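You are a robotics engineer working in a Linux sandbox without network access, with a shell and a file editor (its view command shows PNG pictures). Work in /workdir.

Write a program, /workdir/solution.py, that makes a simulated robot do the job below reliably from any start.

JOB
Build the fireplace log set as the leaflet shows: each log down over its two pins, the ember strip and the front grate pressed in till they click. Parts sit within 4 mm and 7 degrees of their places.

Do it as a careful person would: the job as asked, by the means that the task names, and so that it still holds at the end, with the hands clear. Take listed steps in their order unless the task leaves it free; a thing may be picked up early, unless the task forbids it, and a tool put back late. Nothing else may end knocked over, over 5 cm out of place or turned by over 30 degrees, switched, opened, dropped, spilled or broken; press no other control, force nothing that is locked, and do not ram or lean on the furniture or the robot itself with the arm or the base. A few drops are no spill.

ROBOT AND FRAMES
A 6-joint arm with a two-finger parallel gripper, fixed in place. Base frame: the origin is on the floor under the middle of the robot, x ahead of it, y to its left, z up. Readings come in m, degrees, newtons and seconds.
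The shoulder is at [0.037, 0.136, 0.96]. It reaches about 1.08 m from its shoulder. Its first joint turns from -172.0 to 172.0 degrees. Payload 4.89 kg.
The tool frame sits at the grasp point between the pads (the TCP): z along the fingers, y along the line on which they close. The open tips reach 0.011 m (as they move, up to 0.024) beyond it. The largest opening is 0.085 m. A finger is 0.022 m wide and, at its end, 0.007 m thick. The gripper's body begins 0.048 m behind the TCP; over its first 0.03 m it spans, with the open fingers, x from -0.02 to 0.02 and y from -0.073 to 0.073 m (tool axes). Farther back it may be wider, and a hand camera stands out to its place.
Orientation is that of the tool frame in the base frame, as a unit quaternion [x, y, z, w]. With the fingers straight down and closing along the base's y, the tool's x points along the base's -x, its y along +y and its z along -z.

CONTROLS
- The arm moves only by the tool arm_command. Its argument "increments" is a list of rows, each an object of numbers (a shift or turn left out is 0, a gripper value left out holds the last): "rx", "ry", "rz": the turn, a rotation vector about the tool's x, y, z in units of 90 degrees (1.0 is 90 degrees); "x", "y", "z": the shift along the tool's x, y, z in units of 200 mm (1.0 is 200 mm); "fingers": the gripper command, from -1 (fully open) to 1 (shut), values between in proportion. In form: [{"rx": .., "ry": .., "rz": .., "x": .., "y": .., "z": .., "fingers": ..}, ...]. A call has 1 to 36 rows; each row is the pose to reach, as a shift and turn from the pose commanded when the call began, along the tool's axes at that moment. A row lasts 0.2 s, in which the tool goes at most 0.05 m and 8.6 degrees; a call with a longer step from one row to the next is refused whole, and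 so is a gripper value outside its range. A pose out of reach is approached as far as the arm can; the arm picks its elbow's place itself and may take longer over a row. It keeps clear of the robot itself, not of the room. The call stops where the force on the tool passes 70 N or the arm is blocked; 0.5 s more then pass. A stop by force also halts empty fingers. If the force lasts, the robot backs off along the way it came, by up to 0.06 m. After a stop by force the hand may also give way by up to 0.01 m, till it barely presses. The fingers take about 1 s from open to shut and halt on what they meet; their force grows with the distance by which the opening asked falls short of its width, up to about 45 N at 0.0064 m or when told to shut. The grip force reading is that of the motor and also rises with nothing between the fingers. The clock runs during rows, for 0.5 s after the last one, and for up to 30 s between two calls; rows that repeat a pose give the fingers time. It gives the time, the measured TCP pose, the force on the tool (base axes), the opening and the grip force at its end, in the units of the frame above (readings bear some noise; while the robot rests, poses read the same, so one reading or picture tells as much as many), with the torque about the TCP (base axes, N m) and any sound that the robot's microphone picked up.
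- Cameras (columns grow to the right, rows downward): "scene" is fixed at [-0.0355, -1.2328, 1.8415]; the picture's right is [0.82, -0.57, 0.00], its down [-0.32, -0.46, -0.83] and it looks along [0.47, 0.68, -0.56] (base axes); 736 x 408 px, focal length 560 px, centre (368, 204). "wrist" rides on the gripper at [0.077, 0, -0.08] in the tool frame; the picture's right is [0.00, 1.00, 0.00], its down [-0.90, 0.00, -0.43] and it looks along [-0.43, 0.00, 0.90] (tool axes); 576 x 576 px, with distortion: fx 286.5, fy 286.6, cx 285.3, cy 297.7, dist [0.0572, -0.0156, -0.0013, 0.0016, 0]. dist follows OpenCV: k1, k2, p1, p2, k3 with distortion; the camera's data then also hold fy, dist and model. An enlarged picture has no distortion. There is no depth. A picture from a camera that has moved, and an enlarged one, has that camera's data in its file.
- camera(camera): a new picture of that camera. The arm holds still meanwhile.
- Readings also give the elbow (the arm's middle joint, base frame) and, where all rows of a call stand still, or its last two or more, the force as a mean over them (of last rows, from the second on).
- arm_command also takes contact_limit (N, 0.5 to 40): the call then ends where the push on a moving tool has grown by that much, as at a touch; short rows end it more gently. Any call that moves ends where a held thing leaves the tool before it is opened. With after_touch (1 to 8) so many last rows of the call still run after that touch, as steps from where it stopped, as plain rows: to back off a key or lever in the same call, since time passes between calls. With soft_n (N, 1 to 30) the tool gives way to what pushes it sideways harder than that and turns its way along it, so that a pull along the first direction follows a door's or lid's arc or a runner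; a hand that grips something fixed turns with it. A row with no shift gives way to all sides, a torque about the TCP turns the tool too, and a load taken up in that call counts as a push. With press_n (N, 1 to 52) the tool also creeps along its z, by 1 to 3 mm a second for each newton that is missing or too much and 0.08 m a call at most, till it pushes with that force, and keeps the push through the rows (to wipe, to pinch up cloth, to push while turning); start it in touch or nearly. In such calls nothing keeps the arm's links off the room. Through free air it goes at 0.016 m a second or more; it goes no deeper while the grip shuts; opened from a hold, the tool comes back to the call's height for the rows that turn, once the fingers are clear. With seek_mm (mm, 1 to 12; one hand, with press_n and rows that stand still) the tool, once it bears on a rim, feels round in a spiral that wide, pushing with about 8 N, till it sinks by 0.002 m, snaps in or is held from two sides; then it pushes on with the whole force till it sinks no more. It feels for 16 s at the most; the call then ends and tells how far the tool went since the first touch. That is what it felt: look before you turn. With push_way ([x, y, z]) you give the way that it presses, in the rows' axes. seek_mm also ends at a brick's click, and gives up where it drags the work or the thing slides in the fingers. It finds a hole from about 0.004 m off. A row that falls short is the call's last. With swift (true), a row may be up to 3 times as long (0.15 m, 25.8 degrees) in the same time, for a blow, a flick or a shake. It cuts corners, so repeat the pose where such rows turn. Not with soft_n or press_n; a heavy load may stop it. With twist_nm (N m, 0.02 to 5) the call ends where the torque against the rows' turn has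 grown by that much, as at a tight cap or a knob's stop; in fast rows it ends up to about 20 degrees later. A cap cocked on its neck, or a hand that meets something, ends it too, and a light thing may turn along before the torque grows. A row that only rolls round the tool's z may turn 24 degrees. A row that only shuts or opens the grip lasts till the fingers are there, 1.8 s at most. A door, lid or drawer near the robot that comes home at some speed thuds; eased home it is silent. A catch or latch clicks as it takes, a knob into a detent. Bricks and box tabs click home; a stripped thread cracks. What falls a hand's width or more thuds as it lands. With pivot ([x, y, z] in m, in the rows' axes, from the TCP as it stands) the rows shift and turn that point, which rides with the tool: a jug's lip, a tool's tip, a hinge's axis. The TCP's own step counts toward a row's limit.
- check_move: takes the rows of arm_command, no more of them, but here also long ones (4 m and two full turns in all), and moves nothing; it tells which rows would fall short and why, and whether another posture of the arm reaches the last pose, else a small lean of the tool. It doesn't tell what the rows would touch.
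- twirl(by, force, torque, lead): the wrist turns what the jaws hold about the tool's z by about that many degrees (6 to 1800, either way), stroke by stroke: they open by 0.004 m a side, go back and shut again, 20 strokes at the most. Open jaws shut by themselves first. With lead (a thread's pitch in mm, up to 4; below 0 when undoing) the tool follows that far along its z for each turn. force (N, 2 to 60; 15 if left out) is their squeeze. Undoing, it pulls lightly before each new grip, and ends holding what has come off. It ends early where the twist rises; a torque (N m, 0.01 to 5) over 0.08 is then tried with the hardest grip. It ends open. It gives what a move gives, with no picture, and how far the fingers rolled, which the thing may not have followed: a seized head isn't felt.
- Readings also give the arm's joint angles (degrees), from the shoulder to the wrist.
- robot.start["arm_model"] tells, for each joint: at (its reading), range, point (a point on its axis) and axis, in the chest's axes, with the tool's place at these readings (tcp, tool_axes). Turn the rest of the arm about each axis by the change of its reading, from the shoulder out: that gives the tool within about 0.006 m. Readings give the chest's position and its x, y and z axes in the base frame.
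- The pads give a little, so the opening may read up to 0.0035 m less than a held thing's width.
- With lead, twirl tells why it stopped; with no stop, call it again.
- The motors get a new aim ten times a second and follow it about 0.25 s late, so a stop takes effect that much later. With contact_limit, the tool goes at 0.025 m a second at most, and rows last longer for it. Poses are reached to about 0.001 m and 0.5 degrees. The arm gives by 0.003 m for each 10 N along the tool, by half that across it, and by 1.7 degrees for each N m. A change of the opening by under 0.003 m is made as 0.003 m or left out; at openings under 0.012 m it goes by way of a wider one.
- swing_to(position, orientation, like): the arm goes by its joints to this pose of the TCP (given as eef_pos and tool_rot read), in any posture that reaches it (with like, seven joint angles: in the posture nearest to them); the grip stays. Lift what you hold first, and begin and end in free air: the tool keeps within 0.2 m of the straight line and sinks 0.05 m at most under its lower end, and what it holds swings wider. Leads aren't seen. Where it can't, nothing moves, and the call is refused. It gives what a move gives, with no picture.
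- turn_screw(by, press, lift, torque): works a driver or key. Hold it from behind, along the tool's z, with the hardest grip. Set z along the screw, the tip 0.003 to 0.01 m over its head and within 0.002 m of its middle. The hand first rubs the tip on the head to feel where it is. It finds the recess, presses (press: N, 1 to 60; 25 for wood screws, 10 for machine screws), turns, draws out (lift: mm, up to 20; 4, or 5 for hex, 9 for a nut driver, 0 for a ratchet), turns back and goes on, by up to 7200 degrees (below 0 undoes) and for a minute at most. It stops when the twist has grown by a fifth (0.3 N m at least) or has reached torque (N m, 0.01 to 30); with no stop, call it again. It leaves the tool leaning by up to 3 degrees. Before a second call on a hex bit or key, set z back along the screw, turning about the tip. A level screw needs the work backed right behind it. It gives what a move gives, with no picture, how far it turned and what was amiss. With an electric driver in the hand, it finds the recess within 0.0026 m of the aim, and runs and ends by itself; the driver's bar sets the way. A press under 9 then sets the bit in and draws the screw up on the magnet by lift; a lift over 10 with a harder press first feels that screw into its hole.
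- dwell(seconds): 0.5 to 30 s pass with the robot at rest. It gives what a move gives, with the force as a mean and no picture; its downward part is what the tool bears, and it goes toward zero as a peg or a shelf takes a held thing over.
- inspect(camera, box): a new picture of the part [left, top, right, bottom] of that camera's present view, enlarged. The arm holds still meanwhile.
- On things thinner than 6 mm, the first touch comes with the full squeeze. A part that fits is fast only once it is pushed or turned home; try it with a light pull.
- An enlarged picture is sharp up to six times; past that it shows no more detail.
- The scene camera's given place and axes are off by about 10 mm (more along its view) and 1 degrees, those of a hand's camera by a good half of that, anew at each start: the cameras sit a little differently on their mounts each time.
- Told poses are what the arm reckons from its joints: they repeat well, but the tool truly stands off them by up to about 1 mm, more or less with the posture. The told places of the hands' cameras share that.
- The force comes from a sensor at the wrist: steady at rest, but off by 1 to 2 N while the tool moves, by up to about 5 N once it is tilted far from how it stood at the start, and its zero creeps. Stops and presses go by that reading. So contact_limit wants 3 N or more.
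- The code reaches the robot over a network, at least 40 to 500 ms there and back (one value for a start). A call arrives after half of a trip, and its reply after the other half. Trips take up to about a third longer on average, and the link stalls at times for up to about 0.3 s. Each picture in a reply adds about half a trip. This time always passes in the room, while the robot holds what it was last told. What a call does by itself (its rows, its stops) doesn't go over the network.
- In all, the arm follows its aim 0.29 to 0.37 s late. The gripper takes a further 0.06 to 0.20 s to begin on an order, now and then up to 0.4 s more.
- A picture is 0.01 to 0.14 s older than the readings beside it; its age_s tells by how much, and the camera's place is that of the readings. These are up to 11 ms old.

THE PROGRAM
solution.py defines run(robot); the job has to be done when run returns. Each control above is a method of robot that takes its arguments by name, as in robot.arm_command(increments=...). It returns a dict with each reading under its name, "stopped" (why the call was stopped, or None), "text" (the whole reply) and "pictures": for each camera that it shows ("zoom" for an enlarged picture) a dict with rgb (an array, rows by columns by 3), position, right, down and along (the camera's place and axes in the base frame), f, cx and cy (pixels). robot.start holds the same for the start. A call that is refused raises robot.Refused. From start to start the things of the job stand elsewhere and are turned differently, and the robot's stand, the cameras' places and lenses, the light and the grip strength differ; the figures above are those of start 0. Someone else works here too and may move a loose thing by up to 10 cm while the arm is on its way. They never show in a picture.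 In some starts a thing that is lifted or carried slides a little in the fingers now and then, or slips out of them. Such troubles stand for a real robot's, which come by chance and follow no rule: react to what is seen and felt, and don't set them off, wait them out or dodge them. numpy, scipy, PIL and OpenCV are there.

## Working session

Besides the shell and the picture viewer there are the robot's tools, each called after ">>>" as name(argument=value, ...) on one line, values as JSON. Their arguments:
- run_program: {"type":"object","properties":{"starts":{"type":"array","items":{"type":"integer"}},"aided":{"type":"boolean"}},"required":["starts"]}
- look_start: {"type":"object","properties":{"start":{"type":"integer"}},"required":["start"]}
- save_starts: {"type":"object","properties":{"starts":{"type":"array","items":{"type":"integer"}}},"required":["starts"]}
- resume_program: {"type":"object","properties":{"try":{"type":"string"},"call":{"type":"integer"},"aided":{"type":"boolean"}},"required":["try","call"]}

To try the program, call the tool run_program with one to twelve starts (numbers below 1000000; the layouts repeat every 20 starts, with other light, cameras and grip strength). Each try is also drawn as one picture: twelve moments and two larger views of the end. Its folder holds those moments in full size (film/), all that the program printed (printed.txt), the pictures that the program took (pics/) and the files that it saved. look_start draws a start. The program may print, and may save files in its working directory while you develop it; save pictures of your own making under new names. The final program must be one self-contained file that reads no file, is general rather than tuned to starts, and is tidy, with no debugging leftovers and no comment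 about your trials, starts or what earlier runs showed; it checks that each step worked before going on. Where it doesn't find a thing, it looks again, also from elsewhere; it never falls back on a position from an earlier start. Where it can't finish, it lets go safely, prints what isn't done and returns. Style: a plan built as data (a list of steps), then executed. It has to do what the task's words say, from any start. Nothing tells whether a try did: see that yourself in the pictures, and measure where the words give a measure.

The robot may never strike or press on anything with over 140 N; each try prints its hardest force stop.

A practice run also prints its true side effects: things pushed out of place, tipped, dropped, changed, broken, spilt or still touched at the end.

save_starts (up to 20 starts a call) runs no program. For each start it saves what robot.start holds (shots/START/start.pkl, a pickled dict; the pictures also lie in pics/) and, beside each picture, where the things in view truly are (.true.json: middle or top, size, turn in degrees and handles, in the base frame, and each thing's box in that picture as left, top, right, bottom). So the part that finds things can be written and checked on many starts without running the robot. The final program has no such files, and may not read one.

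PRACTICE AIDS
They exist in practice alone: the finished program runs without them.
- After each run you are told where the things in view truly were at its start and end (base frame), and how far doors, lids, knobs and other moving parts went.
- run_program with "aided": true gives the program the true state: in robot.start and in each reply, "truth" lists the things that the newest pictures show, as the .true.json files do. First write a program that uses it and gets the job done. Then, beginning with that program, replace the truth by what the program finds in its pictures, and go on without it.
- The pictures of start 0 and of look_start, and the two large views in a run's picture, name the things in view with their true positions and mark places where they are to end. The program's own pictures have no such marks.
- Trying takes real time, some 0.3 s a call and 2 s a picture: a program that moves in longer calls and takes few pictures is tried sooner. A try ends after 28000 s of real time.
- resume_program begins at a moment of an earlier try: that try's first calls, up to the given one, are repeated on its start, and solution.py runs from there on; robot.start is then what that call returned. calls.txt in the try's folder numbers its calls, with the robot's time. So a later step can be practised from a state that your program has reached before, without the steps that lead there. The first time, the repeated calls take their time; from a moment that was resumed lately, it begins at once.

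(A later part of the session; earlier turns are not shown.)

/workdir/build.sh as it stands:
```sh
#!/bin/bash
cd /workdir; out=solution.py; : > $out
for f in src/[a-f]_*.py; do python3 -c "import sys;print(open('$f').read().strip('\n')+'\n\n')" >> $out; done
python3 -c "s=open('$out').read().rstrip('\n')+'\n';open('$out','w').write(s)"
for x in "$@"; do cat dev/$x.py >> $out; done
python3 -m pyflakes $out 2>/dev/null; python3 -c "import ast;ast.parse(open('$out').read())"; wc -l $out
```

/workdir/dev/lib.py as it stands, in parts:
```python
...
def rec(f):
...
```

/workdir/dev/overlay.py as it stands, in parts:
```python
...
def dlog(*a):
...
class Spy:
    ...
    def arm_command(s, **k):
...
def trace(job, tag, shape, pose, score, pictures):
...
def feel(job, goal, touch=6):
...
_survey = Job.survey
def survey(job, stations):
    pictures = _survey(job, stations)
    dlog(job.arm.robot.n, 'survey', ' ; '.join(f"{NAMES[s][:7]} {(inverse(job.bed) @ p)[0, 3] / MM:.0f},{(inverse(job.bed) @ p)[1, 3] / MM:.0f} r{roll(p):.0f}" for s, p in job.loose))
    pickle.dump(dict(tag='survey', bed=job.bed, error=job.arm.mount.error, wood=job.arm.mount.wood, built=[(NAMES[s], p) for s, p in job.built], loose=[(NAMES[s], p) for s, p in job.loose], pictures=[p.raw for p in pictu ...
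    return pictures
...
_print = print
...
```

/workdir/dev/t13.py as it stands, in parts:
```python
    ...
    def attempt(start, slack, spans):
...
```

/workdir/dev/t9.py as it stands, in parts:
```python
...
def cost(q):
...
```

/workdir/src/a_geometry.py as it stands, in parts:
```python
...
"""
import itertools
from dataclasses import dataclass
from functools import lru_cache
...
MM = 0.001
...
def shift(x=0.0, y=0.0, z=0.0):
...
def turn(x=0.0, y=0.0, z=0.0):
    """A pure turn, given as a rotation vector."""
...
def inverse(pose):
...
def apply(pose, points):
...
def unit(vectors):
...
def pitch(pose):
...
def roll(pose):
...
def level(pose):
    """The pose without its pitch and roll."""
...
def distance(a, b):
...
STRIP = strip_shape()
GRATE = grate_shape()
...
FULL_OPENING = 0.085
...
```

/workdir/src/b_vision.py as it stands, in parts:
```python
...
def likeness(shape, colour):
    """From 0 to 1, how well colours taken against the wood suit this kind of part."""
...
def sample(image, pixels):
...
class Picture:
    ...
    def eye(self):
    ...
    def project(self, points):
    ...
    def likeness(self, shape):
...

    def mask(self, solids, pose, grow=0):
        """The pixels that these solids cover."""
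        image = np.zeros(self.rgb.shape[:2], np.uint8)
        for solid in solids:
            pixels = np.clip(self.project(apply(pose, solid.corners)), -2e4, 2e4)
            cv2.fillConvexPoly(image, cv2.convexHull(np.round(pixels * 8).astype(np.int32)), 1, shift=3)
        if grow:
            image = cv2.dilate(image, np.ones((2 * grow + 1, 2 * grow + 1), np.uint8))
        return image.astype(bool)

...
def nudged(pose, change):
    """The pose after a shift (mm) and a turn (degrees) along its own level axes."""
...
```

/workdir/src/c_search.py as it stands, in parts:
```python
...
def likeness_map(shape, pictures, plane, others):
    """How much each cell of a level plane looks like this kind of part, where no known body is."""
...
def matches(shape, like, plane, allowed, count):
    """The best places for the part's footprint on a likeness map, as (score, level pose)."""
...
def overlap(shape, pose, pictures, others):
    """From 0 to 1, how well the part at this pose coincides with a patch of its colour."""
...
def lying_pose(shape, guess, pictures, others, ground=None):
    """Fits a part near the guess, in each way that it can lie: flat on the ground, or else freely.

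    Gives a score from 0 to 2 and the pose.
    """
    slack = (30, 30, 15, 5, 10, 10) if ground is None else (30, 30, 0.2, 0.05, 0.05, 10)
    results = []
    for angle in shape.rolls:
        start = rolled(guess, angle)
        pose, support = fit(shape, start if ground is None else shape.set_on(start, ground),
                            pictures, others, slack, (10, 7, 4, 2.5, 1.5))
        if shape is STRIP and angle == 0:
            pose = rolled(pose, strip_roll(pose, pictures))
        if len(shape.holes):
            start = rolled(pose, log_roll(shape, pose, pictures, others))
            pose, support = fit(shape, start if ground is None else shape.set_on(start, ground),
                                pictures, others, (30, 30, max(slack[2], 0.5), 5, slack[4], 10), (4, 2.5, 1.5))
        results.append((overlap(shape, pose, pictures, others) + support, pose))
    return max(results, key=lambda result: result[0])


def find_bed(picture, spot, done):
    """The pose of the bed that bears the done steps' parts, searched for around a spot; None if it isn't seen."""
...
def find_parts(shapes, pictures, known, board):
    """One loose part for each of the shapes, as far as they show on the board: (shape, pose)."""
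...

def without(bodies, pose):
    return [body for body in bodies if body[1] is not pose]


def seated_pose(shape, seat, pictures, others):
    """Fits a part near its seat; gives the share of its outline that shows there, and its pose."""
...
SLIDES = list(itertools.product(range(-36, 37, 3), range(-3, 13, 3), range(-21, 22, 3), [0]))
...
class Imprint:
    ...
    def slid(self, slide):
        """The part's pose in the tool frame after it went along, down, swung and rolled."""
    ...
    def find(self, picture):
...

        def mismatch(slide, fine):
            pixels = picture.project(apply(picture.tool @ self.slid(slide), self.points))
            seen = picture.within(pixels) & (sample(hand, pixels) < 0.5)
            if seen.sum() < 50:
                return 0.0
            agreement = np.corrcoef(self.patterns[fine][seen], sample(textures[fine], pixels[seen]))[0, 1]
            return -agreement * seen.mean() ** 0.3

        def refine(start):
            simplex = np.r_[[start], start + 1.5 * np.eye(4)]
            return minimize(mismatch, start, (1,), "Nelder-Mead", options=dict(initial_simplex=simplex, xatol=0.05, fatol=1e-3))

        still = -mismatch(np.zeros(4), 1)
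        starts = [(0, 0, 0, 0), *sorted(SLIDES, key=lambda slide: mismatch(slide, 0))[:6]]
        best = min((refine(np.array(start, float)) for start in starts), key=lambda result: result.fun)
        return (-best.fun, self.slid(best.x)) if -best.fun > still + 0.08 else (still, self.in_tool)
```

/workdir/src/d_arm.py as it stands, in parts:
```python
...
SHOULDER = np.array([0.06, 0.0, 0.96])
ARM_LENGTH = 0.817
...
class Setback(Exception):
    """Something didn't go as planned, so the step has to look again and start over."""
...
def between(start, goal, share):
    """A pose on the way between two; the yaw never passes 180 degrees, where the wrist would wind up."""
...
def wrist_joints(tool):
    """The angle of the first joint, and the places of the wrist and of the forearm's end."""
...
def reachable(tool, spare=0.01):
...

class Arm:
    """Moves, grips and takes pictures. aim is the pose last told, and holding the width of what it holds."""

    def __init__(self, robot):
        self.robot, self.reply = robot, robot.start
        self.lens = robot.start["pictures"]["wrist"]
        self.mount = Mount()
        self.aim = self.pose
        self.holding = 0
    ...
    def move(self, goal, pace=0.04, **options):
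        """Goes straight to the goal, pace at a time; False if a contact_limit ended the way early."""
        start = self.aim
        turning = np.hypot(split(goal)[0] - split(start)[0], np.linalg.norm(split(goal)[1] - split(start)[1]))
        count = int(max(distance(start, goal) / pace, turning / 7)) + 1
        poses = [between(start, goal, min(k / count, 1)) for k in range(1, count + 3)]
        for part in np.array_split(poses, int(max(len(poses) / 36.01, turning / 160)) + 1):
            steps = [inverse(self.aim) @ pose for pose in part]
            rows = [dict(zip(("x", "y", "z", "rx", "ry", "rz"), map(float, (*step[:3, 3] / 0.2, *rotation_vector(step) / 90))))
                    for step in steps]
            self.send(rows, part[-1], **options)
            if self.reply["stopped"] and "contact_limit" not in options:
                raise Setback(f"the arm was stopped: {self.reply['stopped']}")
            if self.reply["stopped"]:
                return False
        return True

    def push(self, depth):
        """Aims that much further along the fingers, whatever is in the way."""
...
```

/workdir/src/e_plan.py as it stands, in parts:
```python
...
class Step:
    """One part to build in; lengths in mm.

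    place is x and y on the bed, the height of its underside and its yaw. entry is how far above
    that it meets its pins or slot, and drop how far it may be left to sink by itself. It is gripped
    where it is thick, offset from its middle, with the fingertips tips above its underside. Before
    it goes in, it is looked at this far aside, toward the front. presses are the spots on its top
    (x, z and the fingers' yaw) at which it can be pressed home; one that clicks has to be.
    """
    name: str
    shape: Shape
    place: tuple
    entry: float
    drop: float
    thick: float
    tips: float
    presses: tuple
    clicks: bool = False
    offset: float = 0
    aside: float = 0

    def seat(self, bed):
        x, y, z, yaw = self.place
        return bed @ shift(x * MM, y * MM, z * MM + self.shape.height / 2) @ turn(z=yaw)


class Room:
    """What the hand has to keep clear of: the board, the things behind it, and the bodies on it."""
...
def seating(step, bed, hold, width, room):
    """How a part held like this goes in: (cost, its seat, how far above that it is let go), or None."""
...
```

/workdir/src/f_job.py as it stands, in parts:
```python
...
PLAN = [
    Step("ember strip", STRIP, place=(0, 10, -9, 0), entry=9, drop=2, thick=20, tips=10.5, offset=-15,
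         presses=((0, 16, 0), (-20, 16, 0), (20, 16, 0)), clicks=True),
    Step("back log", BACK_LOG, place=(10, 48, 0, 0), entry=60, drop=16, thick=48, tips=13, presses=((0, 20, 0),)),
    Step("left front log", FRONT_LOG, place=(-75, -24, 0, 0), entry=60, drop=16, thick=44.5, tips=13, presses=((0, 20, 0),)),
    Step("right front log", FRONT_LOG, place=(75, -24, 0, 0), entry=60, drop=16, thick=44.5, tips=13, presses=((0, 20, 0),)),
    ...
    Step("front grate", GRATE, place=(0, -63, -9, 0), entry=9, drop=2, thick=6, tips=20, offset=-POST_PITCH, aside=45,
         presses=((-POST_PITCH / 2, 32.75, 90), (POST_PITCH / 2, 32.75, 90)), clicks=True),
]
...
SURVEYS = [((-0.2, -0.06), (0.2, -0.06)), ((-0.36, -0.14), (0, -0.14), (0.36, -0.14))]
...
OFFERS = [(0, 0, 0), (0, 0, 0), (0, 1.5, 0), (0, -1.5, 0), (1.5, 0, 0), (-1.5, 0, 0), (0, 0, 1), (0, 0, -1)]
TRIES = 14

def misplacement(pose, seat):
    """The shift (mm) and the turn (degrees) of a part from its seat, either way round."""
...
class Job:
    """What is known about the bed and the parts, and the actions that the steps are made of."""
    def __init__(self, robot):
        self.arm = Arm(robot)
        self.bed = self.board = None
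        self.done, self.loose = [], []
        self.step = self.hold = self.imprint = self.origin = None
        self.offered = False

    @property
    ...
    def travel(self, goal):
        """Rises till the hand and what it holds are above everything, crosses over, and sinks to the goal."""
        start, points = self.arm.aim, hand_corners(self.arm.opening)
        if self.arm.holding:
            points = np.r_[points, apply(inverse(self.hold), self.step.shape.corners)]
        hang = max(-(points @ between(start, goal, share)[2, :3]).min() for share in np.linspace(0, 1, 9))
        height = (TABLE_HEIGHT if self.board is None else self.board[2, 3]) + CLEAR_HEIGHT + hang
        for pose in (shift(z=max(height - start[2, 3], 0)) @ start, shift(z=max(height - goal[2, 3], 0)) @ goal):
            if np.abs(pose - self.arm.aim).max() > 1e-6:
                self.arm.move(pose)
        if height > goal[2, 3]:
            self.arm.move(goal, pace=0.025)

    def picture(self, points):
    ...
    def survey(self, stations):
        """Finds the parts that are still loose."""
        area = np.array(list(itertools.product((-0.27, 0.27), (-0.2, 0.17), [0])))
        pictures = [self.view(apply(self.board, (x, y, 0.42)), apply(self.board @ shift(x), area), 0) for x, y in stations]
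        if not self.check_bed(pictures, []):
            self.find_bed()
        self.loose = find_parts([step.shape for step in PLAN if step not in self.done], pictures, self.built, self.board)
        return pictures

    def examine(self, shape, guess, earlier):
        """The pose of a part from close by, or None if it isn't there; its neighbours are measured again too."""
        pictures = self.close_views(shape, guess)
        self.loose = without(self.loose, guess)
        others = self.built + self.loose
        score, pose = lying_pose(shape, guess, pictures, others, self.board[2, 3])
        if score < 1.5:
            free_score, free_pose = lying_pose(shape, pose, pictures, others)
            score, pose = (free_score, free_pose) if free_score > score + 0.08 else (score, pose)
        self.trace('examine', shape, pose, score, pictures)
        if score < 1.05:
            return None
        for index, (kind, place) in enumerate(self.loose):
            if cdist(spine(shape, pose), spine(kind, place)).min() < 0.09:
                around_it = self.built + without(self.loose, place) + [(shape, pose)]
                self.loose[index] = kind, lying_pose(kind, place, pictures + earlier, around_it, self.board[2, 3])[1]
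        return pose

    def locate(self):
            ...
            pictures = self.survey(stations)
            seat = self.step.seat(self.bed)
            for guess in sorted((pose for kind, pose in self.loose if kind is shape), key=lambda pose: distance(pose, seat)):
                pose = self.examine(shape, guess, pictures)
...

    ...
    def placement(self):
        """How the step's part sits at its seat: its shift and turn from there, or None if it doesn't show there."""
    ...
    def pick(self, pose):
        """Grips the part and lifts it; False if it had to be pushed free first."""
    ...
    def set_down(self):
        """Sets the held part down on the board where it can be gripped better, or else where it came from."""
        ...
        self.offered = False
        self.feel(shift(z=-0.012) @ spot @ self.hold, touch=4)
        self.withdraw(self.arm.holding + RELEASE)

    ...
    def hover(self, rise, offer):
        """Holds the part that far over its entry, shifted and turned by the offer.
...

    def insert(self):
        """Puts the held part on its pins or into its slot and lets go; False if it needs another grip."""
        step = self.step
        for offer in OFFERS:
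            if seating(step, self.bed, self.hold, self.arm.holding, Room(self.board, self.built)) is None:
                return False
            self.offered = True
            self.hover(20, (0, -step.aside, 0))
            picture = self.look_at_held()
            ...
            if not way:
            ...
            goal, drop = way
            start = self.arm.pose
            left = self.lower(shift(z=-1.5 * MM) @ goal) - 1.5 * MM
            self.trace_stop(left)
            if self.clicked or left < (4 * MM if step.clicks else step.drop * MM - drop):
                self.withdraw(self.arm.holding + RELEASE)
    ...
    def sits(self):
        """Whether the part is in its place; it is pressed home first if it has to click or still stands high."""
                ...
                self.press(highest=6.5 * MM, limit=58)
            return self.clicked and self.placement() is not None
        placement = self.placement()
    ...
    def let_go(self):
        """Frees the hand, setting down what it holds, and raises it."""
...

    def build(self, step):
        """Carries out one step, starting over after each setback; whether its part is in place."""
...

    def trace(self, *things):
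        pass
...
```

View /workdir/pics/m.png

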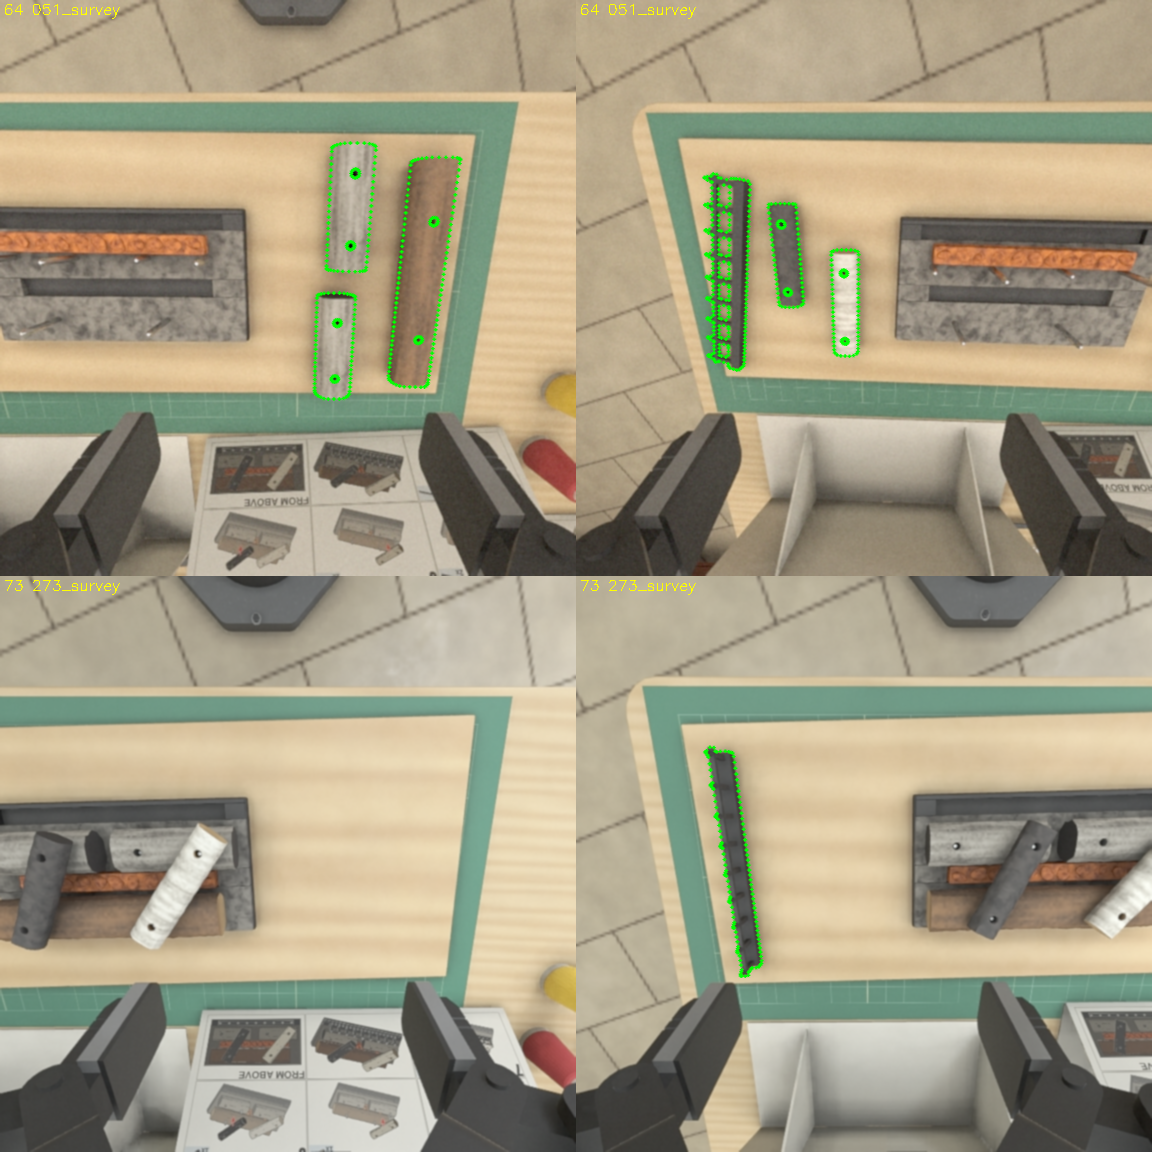

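```bash
cd /workdir && cp -r src src_ctx3 && python3 - <<'E'
import re
def sub(f,a,b,n=1):
    s=open(f).read(); assert s.count(a)>=1,(f,a); open(f,'w').write(s.replace(a,b,n))
A,B,C,D,Ee,F=[f'src/{x}.py' for x in ('a_geometry','b_vision','c_search','d_arm','e_plan','f_job')]
sub(A,"import itertools\n","import copy\nimport itertools\n")
sub(B,'''    def mask(self, solids, pose, grow=0):''','''    def changes(self, before, shape):
        """This picture, with the part's colour counted only where an earlier one from the same place differs."""
        pixels = np.stack(np.meshgrid(*map(np.arange, self.size)), axis=-1)
        points = apply(self.pose, 0.4 * np.dstack([(pixels - self.centre) / self.focal, np.ones(pixels.shape[:2])]))
        old, new = np.log(sample(before.colour, before.project(points)) + 0.05), np.log(self.colour + 0.05)
        change = np.maximum(new - cv2.dilate(old, None), cv2.erode(old, None) - new).max(axis=2)
        picture = copy.copy(self)
        picture.likenesses = {shape: self.likeness(shape) * np.clip((change - 0.04) / 0.08, 0, 1)}
        return picture

    def mask(self, solids, pose, grow=0):''')
sub(C,'''    for angle in shape.rolls:
        start = rolled(guess, angle)''','''    for angle in (*shape.rolls, roll(guess)) if ground is None else shape.rolls:
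        start = rolled(guess if ground is None else level(guess), angle)''')
sub(C,'''def without(bodies, pose):''','''def descend(cost, start, stride, precision):
    """The terms near start that cost least, with that cost."""
    start = np.array(start, float)
    options = dict(initial_simplex=np.r_[[start], start + stride * np.eye(len(start))], xatol=precision, fatol=1e-3)
    result = minimize(cost, start, method="Nelder-Mead", options=options)
    return result.fun, result.x


def find_stray(shape, pictures, board):
    """The rough pose of a part that may lie on anything, from pictures of what has changed; None if none shows."""
    planes = [board @ shift(z=shape.height / 2 + rise) for rise in np.arange(0, 0.1, 0.02)]
    guesses = [matches(shape, likeness_map(shape, pictures, plane, []), plane, True, 1)[0] for plane in planes]
    score, guess = max(guesses, key=lambda option: option[0])
    if score < 0.15:
        return None
    results = []
    for start in (rolled(guess, angle) for angle in (shape.rolls if shape is GRATE else [0])):
        misfit, change = descend(lambda terms: -overlap(shape, nudged(start, terms), pictures, []), np.zeros(6), 12, 0.7)
        results.append((misfit, nudged(start, change)))
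    misfit, pose = min(results, key=lambda result: result[0])
    return pose if misfit < -0.25 else None


def without(bodies, pose):''')
sub(C,'''        def refine(start):
            simplex = np.r_[[start], start + 1.5 * np.eye(4)]
            return minimize(mismatch, start, (1,), "Nelder-Mead", options=dict(initial_simplex=simplex, xatol=0.05, fatol=1e-3))

        still = -mismatch(np.zeros(4), 1)
        starts = [(0, 0, 0, 0), *sorted(SLIDES, key=lambda slide: mismatch(slide, 0))[:6]]
        best = min((refine(np.array(start, float)) for start in starts), key=lambda result: result.fun)
        return (-best.fun, self.slid(best.x)) if -best.fun > still + 0.08 else (still, self.in_tool)''','''        still = -mismatch(np.zeros(4))
        starts = [(0, 0, 0, 0), *sorted(SLIDES, key=lambda slide: mismatch(slide, 0))[:6]]
        least, slide = min((descend(mismatch, start, 1.5, 0.05) for start in starts), key=lambda result: result[0])
        return (-least, self.slid(slide)) if -least > still + 0.08 else (still, self.in_tool)''')
sub(C,"def mismatch(slide, fine):","def mismatch(slide, fine=1):")
sub(D,'''class Arm:''','''def within_reach(tool):
    """The pose, drawn in toward the robot if it is too far out."""
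    outward = wrist_joints(tool)[2] - SHOULDER
    return shift(*-max(np.linalg.norm(outward) - ARM_LENGTH + 0.01, 0) * 1.2 * unit(outward[:2])) @ tool


class Arm:''')
sub(D,'''            if self.reply["stopped"]:
                return False
''','''            if self.reply["stopped"]:
                return False
            if distance(part[-1], self.pose) > 0.012:
                raise Setback("the arm doesn't reach there")
''')
sub(Ee,'''    it goes in, it is looked at this far aside, toward the front. presses are the spots on its top
    (x, z and the fingers' yaw) at which it can be pressed home; one that clicks has to be.
''','''    it goes in, it is looked at this far aside, toward the front. A snug one goes in corner first.
    presses are the spots on its top (x, z and the fingers' yaw) at which it can be pressed home; one
    that clicks has to be.
''')
sub(Ee,"    clicks: bool = False\n","    clicks: bool = False\n    snug: bool = False\n")
sub(F,"32.75, 90)), clicks=True),","32.75, 90)), clicks=True, snug=True),")
sub(F,"TRIES = 14",'''# How a snug part's front right corner is led into the slot, along its front wall: x, y, z (mm), roll and pitch.
CORNER_PATH = [(-4, 4, 14, 10, 3), (-4, 4, 6.5, 10, 3), (-4, -3, 6, 10, 3), (-4, -3, 4, 10, 3), (-4, -1, 4, 0, 3), (-4, 0, 4, 0, 3)]
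TRIES = 14''')
sub(F,'''        self.step = self.hold = self.imprint = self.origin = None
        self.offered = False
''','''        self.step = self.before = self.hold = self.imprint = self.origin = None
''')
sub(F,'''        for pose in (shift(z=max(height - start[2, 3], 0)) @ start, shift(z=max(height - goal[2, 3], 0)) @ goal):
            if np.abs(pose - self.arm.aim).max() > 1e-6:
                self.arm.move(pose)
        if height > goal[2, 3]:
            self.arm.move(goal, pace=0.025)
''','''        first, last = (shift(z=max(height - pose[2, 3], 0)) @ pose for pose in (start, goal))
        way = [between(first, last, share) for share in np.linspace(0, 1, 7)]
        for pose in (first, last) if all(reachable(pose, 0.005) for pose in way) else map(within_reach, way):
            if np.abs(pose - self.arm.aim).max() > 1e-6:
                self.arm.move(pose)
        if distance(self.arm.aim, goal) > 1 * MM:
            self.arm.move(goal, pace=0.025)
''')
sub(F,'''        """Finds the parts that are still loose."""
''','''        """Finds the parts that are still loose; the step's own may have been dropped since the last time."""
''')
sub(F,'''        self.loose = find_parts([step.shape for step in PLAN if step not in self.done], pictures, self.built, self.board)
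        return pictures
''','''        shape, shapes, strays = self.step.shape, [step.shape for step in PLAN if step not in self.done], []
        if self.before is None:
            self.before = pictures
        elif stations is SURVEYS[0]:
            pose = find_stray(shape, [now.changes(then, shape) for now, then in zip(pictures, self.before)], self.board)
            strays = [] if pose is None else [(shape, pose)]
        self.loose = strays + find_parts(shapes[len(strays):], pictures, self.built + strays, self.board)
        return pictures
''')
sub(F,"lying_pose(shape, pose, pictures, others)\n","lying_pose(shape, guess, pictures, others)\n")
sub(F,'''            seat = self.step.seat(self.bed)
            for guess in sorted((pose for kind, pose in self.loose if kind is shape), key=lambda pose: distance(pose, seat)):''','''            seat = self.step.seat(self.bed)
            for guess in sorted((pose for kind, pose in self.loose if kind is shape), key=lambda pose: distance(pose, seat)):''')
sub(F,"        self.offered = False\n        self.feel(shift(z=-0.012)","        self.feel(shift(z=-0.012)")
sub(F,'''    def insert(self):''','''    def corner_in(self, goal):
        """Leads one corner of the held part into its slot, feels for the slot's end, and levels the part there."""
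        shape = self.step.shape
        corner = self.step.seat(self.bed) @ shift(shape.length / 2, -shape.width / 2, -shape.height / 2)

        def hand(x, y, z, tilt, slope):
            return corner @ shift(x * MM, y * MM, z * MM) @ turn(x=tilt, y=slope) @ inverse(corner) @ goal

        for place in CORNER_PATH:
            self.arm.move(hand(*place), pace=2 * MM)
        along, _, depth, _, slope = CORNER_PATH[-1]
        beyond, flush = (hand(x, 0, depth, 0, slope) for x in (-along, 0))
        for _ in range(4):
            free = self.arm.move(beyond, pace=0.6 * MM, contact_limit=4)
            along, before = (self.arm.pose - flush)[:3, 3] @ corner[:3, 0] / MM, along
            if free or along - before < 0.5:
                break
        self.arm.move(hand(along, 0, depth, 0, 0), pace=1 * MM)

    def insert(self):''')
sub(F,"        for offer in OFFERS:\n","        for offer in OFFERS[:3] if step.snug else OFFERS:\n")
sub(F,"            self.offered = True\n            self.hover(20","            self.hover(20")
sub(F,'''            start = self.arm.pose
            left =''','''            start = self.arm.pose
            if step.snug:
                self.corner_in(shift(z=-drop) @ goal)
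            left =''')
sub(F,"return self.clicked and self.placement() is not None","return self.clicked")
s=open(F).read(); a=s.index("    def build(self, step):"); b=s.index("    def trace(self")
s=s[:a]+'''    def attempt(self):
        """One go at the step's part, from wherever it is; whether it is then in its place."""
        if self.bed is None:
            self.find_bed()
        pose = self.locate()
        offset, angle = misplacement(pose, self.step.seat(self.bed))
        if np.abs(offset[:2]).max() < 6 and offset[2] < 20 and angle < 8 and self.sits():
            return True
        if not self.pick(pose):
            return False
        if not self.insert():
            self.set_down()
            return False
        if not self.sits():
            raise Setback("it doesn't sit in its place")
        return True

    def build(self, step):
        """Carries out one step, starting over after each setback; whether its part is in place."""
        self.step, self.before = step, None
        for _ in range(TRIES):
            try:
                if self.clicked or self.attempt():
                    self.done.append(step)
                    return True
            except (Setback, self.arm.robot.Refused) as setback:
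                print(f"{step.name}: {setback}")
                self.let_go()
        return False

'''+s[b:]
open(F,'w').write(s)
sub('dev/overlay.py',"pictures=[p.raw for p in pictures]), open(f'{job.arm.robot.n:03d}_survey.pkl'","step=PLAN.index(job.step), board=job.board, pictures=[p.raw for p in pictures]), open(f'{job.arm.robot.n:03d}_survey.pkl'")
E
cat > dev/drop.py <<'E'

# practice only: lets each part fall once on its way to the bed
_insert, _send = Job.insert, Arm.send
DROP = dict(armed=False, seen=set(), rng=None)
def insert(job):
    if DROP['rng'] is None: DROP['rng'] = np.random.default_rng(int(abs(job.bed[0, 3]) * 1e7) % 100000)
    if job.step not in DROP['seen'] and seating(job.step, job.bed, job.hold, job.arm.holding, Room(job.board, job.built)):
        DROP['seen'].add(job.step); DROP['armed'] = True
    return _insert(job)
def send(arm, rows, goal, **options):
    if DROP['armed'] and np.linalg.norm((goal - arm.aim)[:2, 3]) > 0.015:
        DROP['armed'] = False
        k = int(DROP['rng'].uniform(0.0, 1.0) * (len(rows) - 2))
        rows = [dict(r) for r in rows[:k + 3]]
        for r in rows[k:]: r['fingers'] = float(1 - 2 * (arm.holding + 0.016) / FULL_OPENING)
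        arm.reply = arm.robot.arm_command(increments=rows); arm.aim = arm.pose; arm.holding = 0
        raise Setback("dropped on purpose")
    return _send(arm, rows, goal, **options)
Job.insert, Arm.send = insert, send
_locate = Job.locate
def locate(job):
    DROP['fails'] = DROP.get('fails', 0) + 1 if DROP.get('step') is job.step else 0
    DROP['step'] = job.step
    if DROP['fails'] > 5: raise SystemExit
    return _locate(job)
Job.locate = locate
def print(*a):
    dlog('>>', *a)
    if 'purpose' not in a[0]: _print(*a)
_run2 = run
def run(robot):
    try: _run2(robot)
    except SystemExit: _print('gave up')
E
./build.sh overlay drop; cd dev; cat > t22.py <<'E'
from lib import *
for f in sorted(glob.glob('../runs/023_*/*seated.pkl')):
    d=rec(f)
    if d['shape'] not in (GRATE,STRIP): continue
    st=[s for s in PLAN if s.shape is d['shape']][0]; seat=st.seat(d['bed']); o=[]
    for others in (d['built'][1:],d['built']):
        sc,p=seated_pose(d['shape'],seat,d['P'],others); m=misplacement(p,seat); o.append(f'{sc:.2f} {m[0].round(1)} {m[1]:.1f}')
    print(f[12:],d['name'],*o,sep=' | ')
E
python3 t22.py
```

```text
1580 solution.py
start60/064_seated.pkl | ember strip | 0.66 [-0.1  0.2 -0.1] 0.8 | 0.92 [-0.1  0.   0. ] 0.3
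start60/304_seated.pkl | front grate | 0.63 [-0.3 -0.3  1.2] 0.7 | 0.63 [-0.3 -0.2  1.5] 0.3
start62/063_seated.pkl | ember strip | 0.75 [ 0.1  0.5 -0.2] 2.9 | 0.94 [ 0.2  0.2 -0.2] 0.2
start62/371_seated.pkl | front grate | 0.66 [-0.3 -2.2  4.1] 1.2 | 0.67 [-0.4 -2.1  4.7] 1.1
start63/064_seated.pkl | ember strip | 0.71 [0.2 0.1 0.1] 0.4 | 0.91 [0.2 0.1 0.1] 0.2
start63/287_seated.pkl | front grate | 0.60 [ 0.1 -0.8  1.4] 1.1 | 0.53 [ 1.6 -4.1  7.4] 0.6
start65/060_seated.pkl | ember strip | 0.75 [-0.1 -0.1  0.3] 0.7 | 0.90 [-0.2 -0.3  0.6] 0.2
start65/339_seated.pkl | front grate | 0.73 [ 0.3 -0.4  0.4] 1.0 | 0.54 [-1.2 -4.4  7.9] 0.8
start67/059_seated.pkl | ember strip | 0.76 [0.  0.  0.2] 0.8 | 0.93 [0.1 0.2 0.1] 0.1
start67/355_seated.pkl | front grate | 0.73 [-0.1 -0.4  1.3] 0.8 | 0.74 [-0.1  0.1  1.5] 0.1
start72/092_seated.pkl | ember strip | 0.71 [ 0.2  0.1 -0.1] 0.2 | 0.94 [ 0.2  0.1 -0.1] 0.2
start72/333_seated.pkl | front grate | 0.49 [ 0.3 -3.7  7.5] 0.6 | 0.49 [ 0.1 -3.7  7.5] 0.6
start73/092_seated.pkl | ember strip | 0.74 [-0.1  0.3  0.1] 1.0 | 0.92 [0.2 0.2 0.3] 0.1
start75/090_seated.pkl | ember strip | 0.74 [-0.4 -0.4  0.8] 0.8 | 0.93 [-0.1 -0.1  0.3] 0.2
```

```bash
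cd /workdir && python3 - <<'E'
f='src/f_job.py'; s=open(f).read()
a='''            seat = self.step.seat(self.bed)
            for guess in sorted((pose for kind, pose in self.loose if kind is shape), key=lambda pose: distance(pose, seat)):'''
assert a in s
s=s.replace(a,'''            for guess in [pose for kind, pose in self.loose if kind is shape]:''')
open(f,'w').write(s)
E
./build.sh overlay drop
```

```text
1579 solution.py
```

>>> run_program(starts=[101,108,109,110,111,114,116,117], aided=true)

```text
start 101: the program ran to its end; ended at 203 s after 107 calls; force stops 0; side effects: none; picture: runs/028_start101/film.png
truly, at the start (base frame, m): log bed middle [0.826, -0.108, 0.79], turned -90.0 degrees; back log middle [0.829, 0.242, 0.77], turned 0.0 degrees; front log middle [0.753, 0.158, 0.77], turned 0.0 degrees; front log middle [0.908, 0.147, 0.77], turned 0.0 degrees; birch log middle [0.854, -0.323, 0.764], turned 0.0 degrees; charred log middle [0.778, -0.399, 0.764], turned 160.0 degrees; ember strip middle [0.704, -0.107, 0.763], turned -90.0 degrees; front grate middle [0.823, -0.463, 0.776], turned 0.0 degrees
truly, at the end (base frame, m): log bed middle [0.826, -0.108, 0.79], turned -90.0 degrees; back log middle [0.829, 0.242, 0.77], turned 0.0 degrees; front log middle [0.753, 0.158, 0.77], turned 0.0 degrees; front log middle [0.908, 0.147, 0.77], turned 0.0 degrees; birch log middle [0.854, -0.323, 0.764], turned 0.0 degrees; charred log middle [0.778, -0.399, 0.764], turned 160.0 degrees; ember strip middle [0.834, -0.107, 0.776], turned -90.0 degrees; front grate middle [0.823, -0.463, 0.776], turned 0.0 degrees; plywood board middle [0.826, -0.108, 0.746], turned -90.0 degrees; helicopter leaflet middle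 [1.139, -0.27, 0.873], turned 90.0 degrees; log set leaflet middle [1.104, 0.168, 0.873], turned -92.0 degrees
ember strip: there is no way to grip it
ember strip: there is no way to grip it
ember strip: there is no way to grip it
ember strip: there is no way to grip it
ember strip: there is no way to grip it
gave up

start 108: the program ran to its end; ended at 224 s after 107 calls; force stops 0; side effects: none; picture: runs/028_start108/film.png
truly, at the start (base frame, m): log bed middle [0.807, -0.171, 0.79], turned -89.0 degrees; back log middle [0.804, 0.179, 0.77], turned 1.0 degrees; front log middle [0.729, 0.094, 0.77], turned 1.0 degrees; front log middle [0.885, 0.085, 0.77], turned 1.0 degrees; birch log middle [0.839, -0.385, 0.764], turned 1.0 degrees; charred log middle [0.78, -0.456, 0.764], turned 1.0 degrees; ember strip middle [0.685, -0.172, 0.763], turned -89.0 degrees; front grate middle [0.811, -0.526, 0.776], turned 1.0 degrees
truly, at the end (base frame, m): log bed middle [0.807, -0.171, 0.79], turned -89.0 degrees; back log middle [0.804, 0.179, 0.77], turned 1.0 degrees; front log middle [0.729, 0.094, 0.77], turned 1.0 degrees; front log middle [0.885, 0.085, 0.77], turned 1.0 degrees; birch log middle [0.839, -0.385, 0.764], turned 1.0 degrees; charred log middle [0.78, -0.456, 0.764], turned 1.0 degrees; ember strip middle [0.819, -0.171, 0.776], turned -89.0 degrees; front grate middle [0.811, -0.526, 0.776], turned 1.0 degrees; plywood board middle [0.807, -0.171, 0.746], turned -89.0 degrees; helicopter leaflet middle [1.139, -0.32, 0.873], turned 90.0 degrees
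ember strip: there is no way to grip it
ember strip: there is no way to grip it
ember strip: there is no way to grip it
ember strip: there is no way to grip it
ember strip: there is no way to grip it
gave up

start 109: the program ran to its end; ended at 214 s after 107 calls; force stops 0; side effects: none; picture: runs/028_start109/film.png
truly, at the start (base frame, m): log bed middle [0.751, -0.063, 0.79], turned -92.0 degrees; back log middle [0.766, 0.31, 0.77], turned -178.0 degrees; front log middle [0.683, 0.204, 0.77], turned -2.0 degrees; front log middle [0.838, 0.19, 0.77], turned -2.0 degrees; birch log middle [0.775, -0.279, 0.764], turned -2.0 degrees; charred log middle [0.714, -0.347, 0.764], turned -2.0 degrees; ember strip middle [0.629, -0.06, 0.763], turned -92.0 degrees; front grate middle [0.742, -0.418, 0.776], turned -2.0 degrees
truly, at the end (base frame, m): log bed middle [0.751, -0.063, 0.79], turned -92.0 degrees; back log middle [0.766, 0.31, 0.77], turned -178.0 degrees; front log middle [0.683, 0.204, 0.77], turned -2.0 degrees; front log middle [0.838, 0.19, 0.77], turned -2.0 degrees; birch log middle [0.775, -0.279, 0.764], turned -2.0 degrees; charred log middle [0.714, -0.347, 0.764], turned -2.0 degrees; ember strip middle [0.662, -0.06, 0.763], turned -92.0 degrees; front grate middle [0.742, -0.418, 0.776], turned -2.0 degrees; plywood board middle [0.751, -0.063, 0.746], turned -92.0 degrees
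ember strip: there is no way to grip it
ember strip: there is no way to grip it
ember strip: there is no way to grip it
ember strip: there is no way to grip it
ember strip: there is no way to grip it
gave up

start 110: the program ran to its end; ended at 1221 s after 581 calls; force stops 0; side effects: none; picture: runs/028_start110/film.png
truly, at the start (base frame, m): log bed middle [0.709, -0.124, 0.79], turned -89.0 degrees; back log middle [0.705, 0.226, 0.77], turned 1.0 degrees; front log middle [0.631, 0.14, 0.77], turned 1.0 degrees; front log middle [0.786, 0.132, 0.77], turned 1.0 degrees; birch log middle [0.741, -0.338, 0.764], turned 1.0 degrees; charred log middle [0.682, -0.409, 0.764], turned 1.0 degrees; ember strip middle [0.587, -0.125, 0.763], turned -89.0 degrees; front grate middle [0.712, -0.479, 0.776], turned 1.0 degrees; plywood board middle [0.709, -0.124, 0.746], turned -89.0 degrees
truly, at the end (base frame, m): log bed middle [0.709, -0.124, 0.79], turned -89.0 degrees; back log middle [0.757, -0.133, 0.79], turned -90.0 degrees; front log middle [0.686, -0.199, 0.79], turned -90.0 degrees; front log middle [0.684, -0.05, 0.79], turned -88.0 degrees; birch log middle [0.721, -0.042, 0.824], turned -37.0 degrees; charred log middle [0.721, -0.181, 0.824], turned -26.0 degrees; ember strip middle [0.719, -0.124, 0.774], turned -89.0 degrees; front grate middle [0.646, -0.125, 0.787], turned -89.0 degrees; plywood board middle [0.709, -0.124, 0.746], turned -89.0 degrees
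ember strip: it slipped out of the fingers
left front log: it slipped out of the fingers
The log set is built.

start 111: the program ran to its end; ended at 564 s after 228 calls; force stops 0; side effects: none; picture: runs/028_start111/film.png
truly, at the start (base frame, m): log bed middle [0.808, -0.12, 0.79], turned -91.0 degrees; back log middle [0.811, 0.23, 0.77], turned -1.0 degrees; front log middle [0.735, 0.146, 0.77], turned -1.0 degrees; front log middle [0.89, 0.134, 0.77], turned -1.0 degrees; birch log middle [0.836, -0.335, 0.764], turned -1.0 degrees; charred log middle [0.776, -0.405, 0.764], turned -1.0 degrees; ember strip middle [0.686, -0.119, 0.763], turned -91.0 degrees; front grate middle [0.805, -0.475, 0.776], turned -1.0 degrees
truly, at the end (base frame, m): log bed middle [0.811, -0.12, 0.79], turned -91.0 degrees; back log middle [0.823, 0.196, 0.77], turned -3.0 degrees; front log middle [0.736, 0.146, 0.77], turned -2.0 degrees; front log middle [0.891, 0.135, 0.77], turned -2.0 degrees; birch log middle [0.836, -0.335, 0.764], turned -1.0 degrees; charred log middle [0.776, -0.405, 0.764], turned -1.0 degrees; ember strip middle [0.821, -0.12, 0.774], turned 89.0 degrees; front grate middle [0.805, -0.475, 0.776], turned -1.0 degrees; log set leaflet middle [1.111, 0.181, 0.873], turned -85.0 degrees; plywood board middle [0.808, -0.12, 0.746], turned -91.0 degrees; yellow thread cone middle [0.97, 0.46, 0.79], turned -90.0 degrees; red thread cone middle [1.07, 0.45, 0.79], turned -90.0 degrees
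ember strip: the arm doesn't reach there
back log: there is no way to grip it
back log: there is no way to grip it
back log: there is no way to grip it
back log: there is no way to grip it
back log: there is no way to grip it
gave up

start 114: the program ran to its end; ended at 214 s after 107 calls; force stops 0; side effects: none; picture: runs/028_start114/film.png
truly, at the start (base frame, m): log bed middle [0.82, -0.11, 0.79], turned -91.0 degrees; back log middle [0.826, 0.277, 0.77], turned 171.0 degrees; front log middle [0.751, 0.156, 0.77], turned -1.0 degrees; front log middle [0.905, 0.143, 0.77], turned -1.0 degrees; birch log middle [0.846, -0.326, 0.764], turned -1.0 degrees; charred log middle [0.785, -0.395, 0.764], turned -1.0 degrees; ember strip middle [0.699, -0.108, 0.763], turned -91.0 degrees; front grate middle [0.814, -0.465, 0.776], turned -1.0 degrees
truly, at the end (base frame, m): log bed middle [0.82, -0.11, 0.79], turned -91.0 degrees; back log middle [0.826, 0.277, 0.77], turned 171.0 degrees; front log middle [0.751, 0.156, 0.77], turned -1.0 degrees; front log middle [0.905, 0.143, 0.77], turned -1.0 degrees; birch log middle [0.846, -0.326, 0.764], turned -1.0 degrees; charred log middle [0.785, -0.395, 0.764], turned -1.0 degrees; ember strip middle [0.772, -0.11, 0.783], turned -92.0 degrees; front grate middle [0.814, -0.465, 0.776], turned -1.0 degrees; plywood board middle [0.82, -0.11, 0.746], turned -91.0 degrees
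ember strip: there is no way to grip it
ember strip: there is no way to grip it
ember strip: there is no way to grip it
ember strip: there is no way to grip it
ember strip: there is no way to grip it
gave up

start 116: the program ran to its end; ended at 1115 s after 580 calls; force stops 0; side effects: none; picture: runs/028_start116/film.png
truly, at the start (base frame, m): log bed middle [0.772, -0.071, 0.79], turned -90.0 degrees; back log middle [0.764, 0.32, 0.77], turned -175.0 degrees; front log middle [0.695, 0.193, 0.77], turned 0.0 degrees; front log middle [0.85, 0.184, 0.77], turned 0.0 degrees; birch log middle [0.803, -0.286, 0.764], turned 0.0 degrees; charred log middle [0.757, -0.354, 0.764], turned -23.0 degrees; ember strip middle [0.65, -0.072, 0.763], turned -90.0 degrees; front grate middle [0.774, -0.426, 0.776], turned 0.0 degrees
truly, at the end (base frame, m): log bed middle [0.772, -0.071, 0.79], turned -90.0 degrees; back log middle [0.821, -0.081, 0.79], turned 90.0 degrees; front log middle [0.748, 0.004, 0.79], turned -88.0 degrees; front log middle [0.749, -0.146, 0.79], turned -89.0 degrees; birch log middle [0.783, 0.011, 0.824], turned -37.0 degrees; charred log middle [0.785, -0.129, 0.824], turned -26.0 degrees; ember strip middle [0.782, -0.071, 0.774], turned -90.0 degrees; front grate middle [0.709, -0.072, 0.787], turned 90.0 degrees; plywood board middle [0.772, -0.071, 0.746], turned -90.0 degrees
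right front log: it was moved
The log set is built.

start 117: the program ran to its end; ended at 1062 s after 572 calls; force stops 0; side effects: none; picture: runs/028_start117/film.png
truly, at the start (base frame, m): log bed middle [0.719, -0.065, 0.79], turned -86.0 degrees; back log middle [0.696, 0.284, 0.77], turned 4.0 degrees; front log middle [0.627, 0.194, 0.77], turned 4.0 degrees; front log middle [0.782, 0.195, 0.77], turned 4.0 degrees; birch log middle [0.763, -0.278, 0.764], turned 4.0 degrees; charred log middle [0.708, -0.351, 0.764], turned 4.0 degrees; ember strip middle [0.598, -0.073, 0.763], turned -86.0 degrees; front grate middle [0.743, -0.419, 0.776], turned 4.0 degrees; plywood board middle [0.719, -0.065, 0.746], turned -86.0 degrees
truly, at the end (base frame, m): log bed middle [0.72, -0.065, 0.79], turned -86.0 degrees; back log middle [0.769, -0.072, 0.79], turned -86.0 degrees; front log middle [0.7, -0.141, 0.79], turned -86.0 degrees; front log middle [0.691, 0.007, 0.79], turned 95.0 degrees; birch log middle [0.726, 0.018, 0.824], turned -33.0 degrees; charred log middle [0.736, -0.122, 0.824], turned -22.0 degrees; ember strip middle [0.73, -0.065, 0.774], turned -86.0 degrees; front grate middle [0.657, -0.069, 0.787], turned 94.0 degrees; plywood board middle [0.719, -0.065, 0.746], turned -86.0 degrees
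ember strip: there is no way to grip it
ember strip: there is no way to grip it
The log set is built.
```

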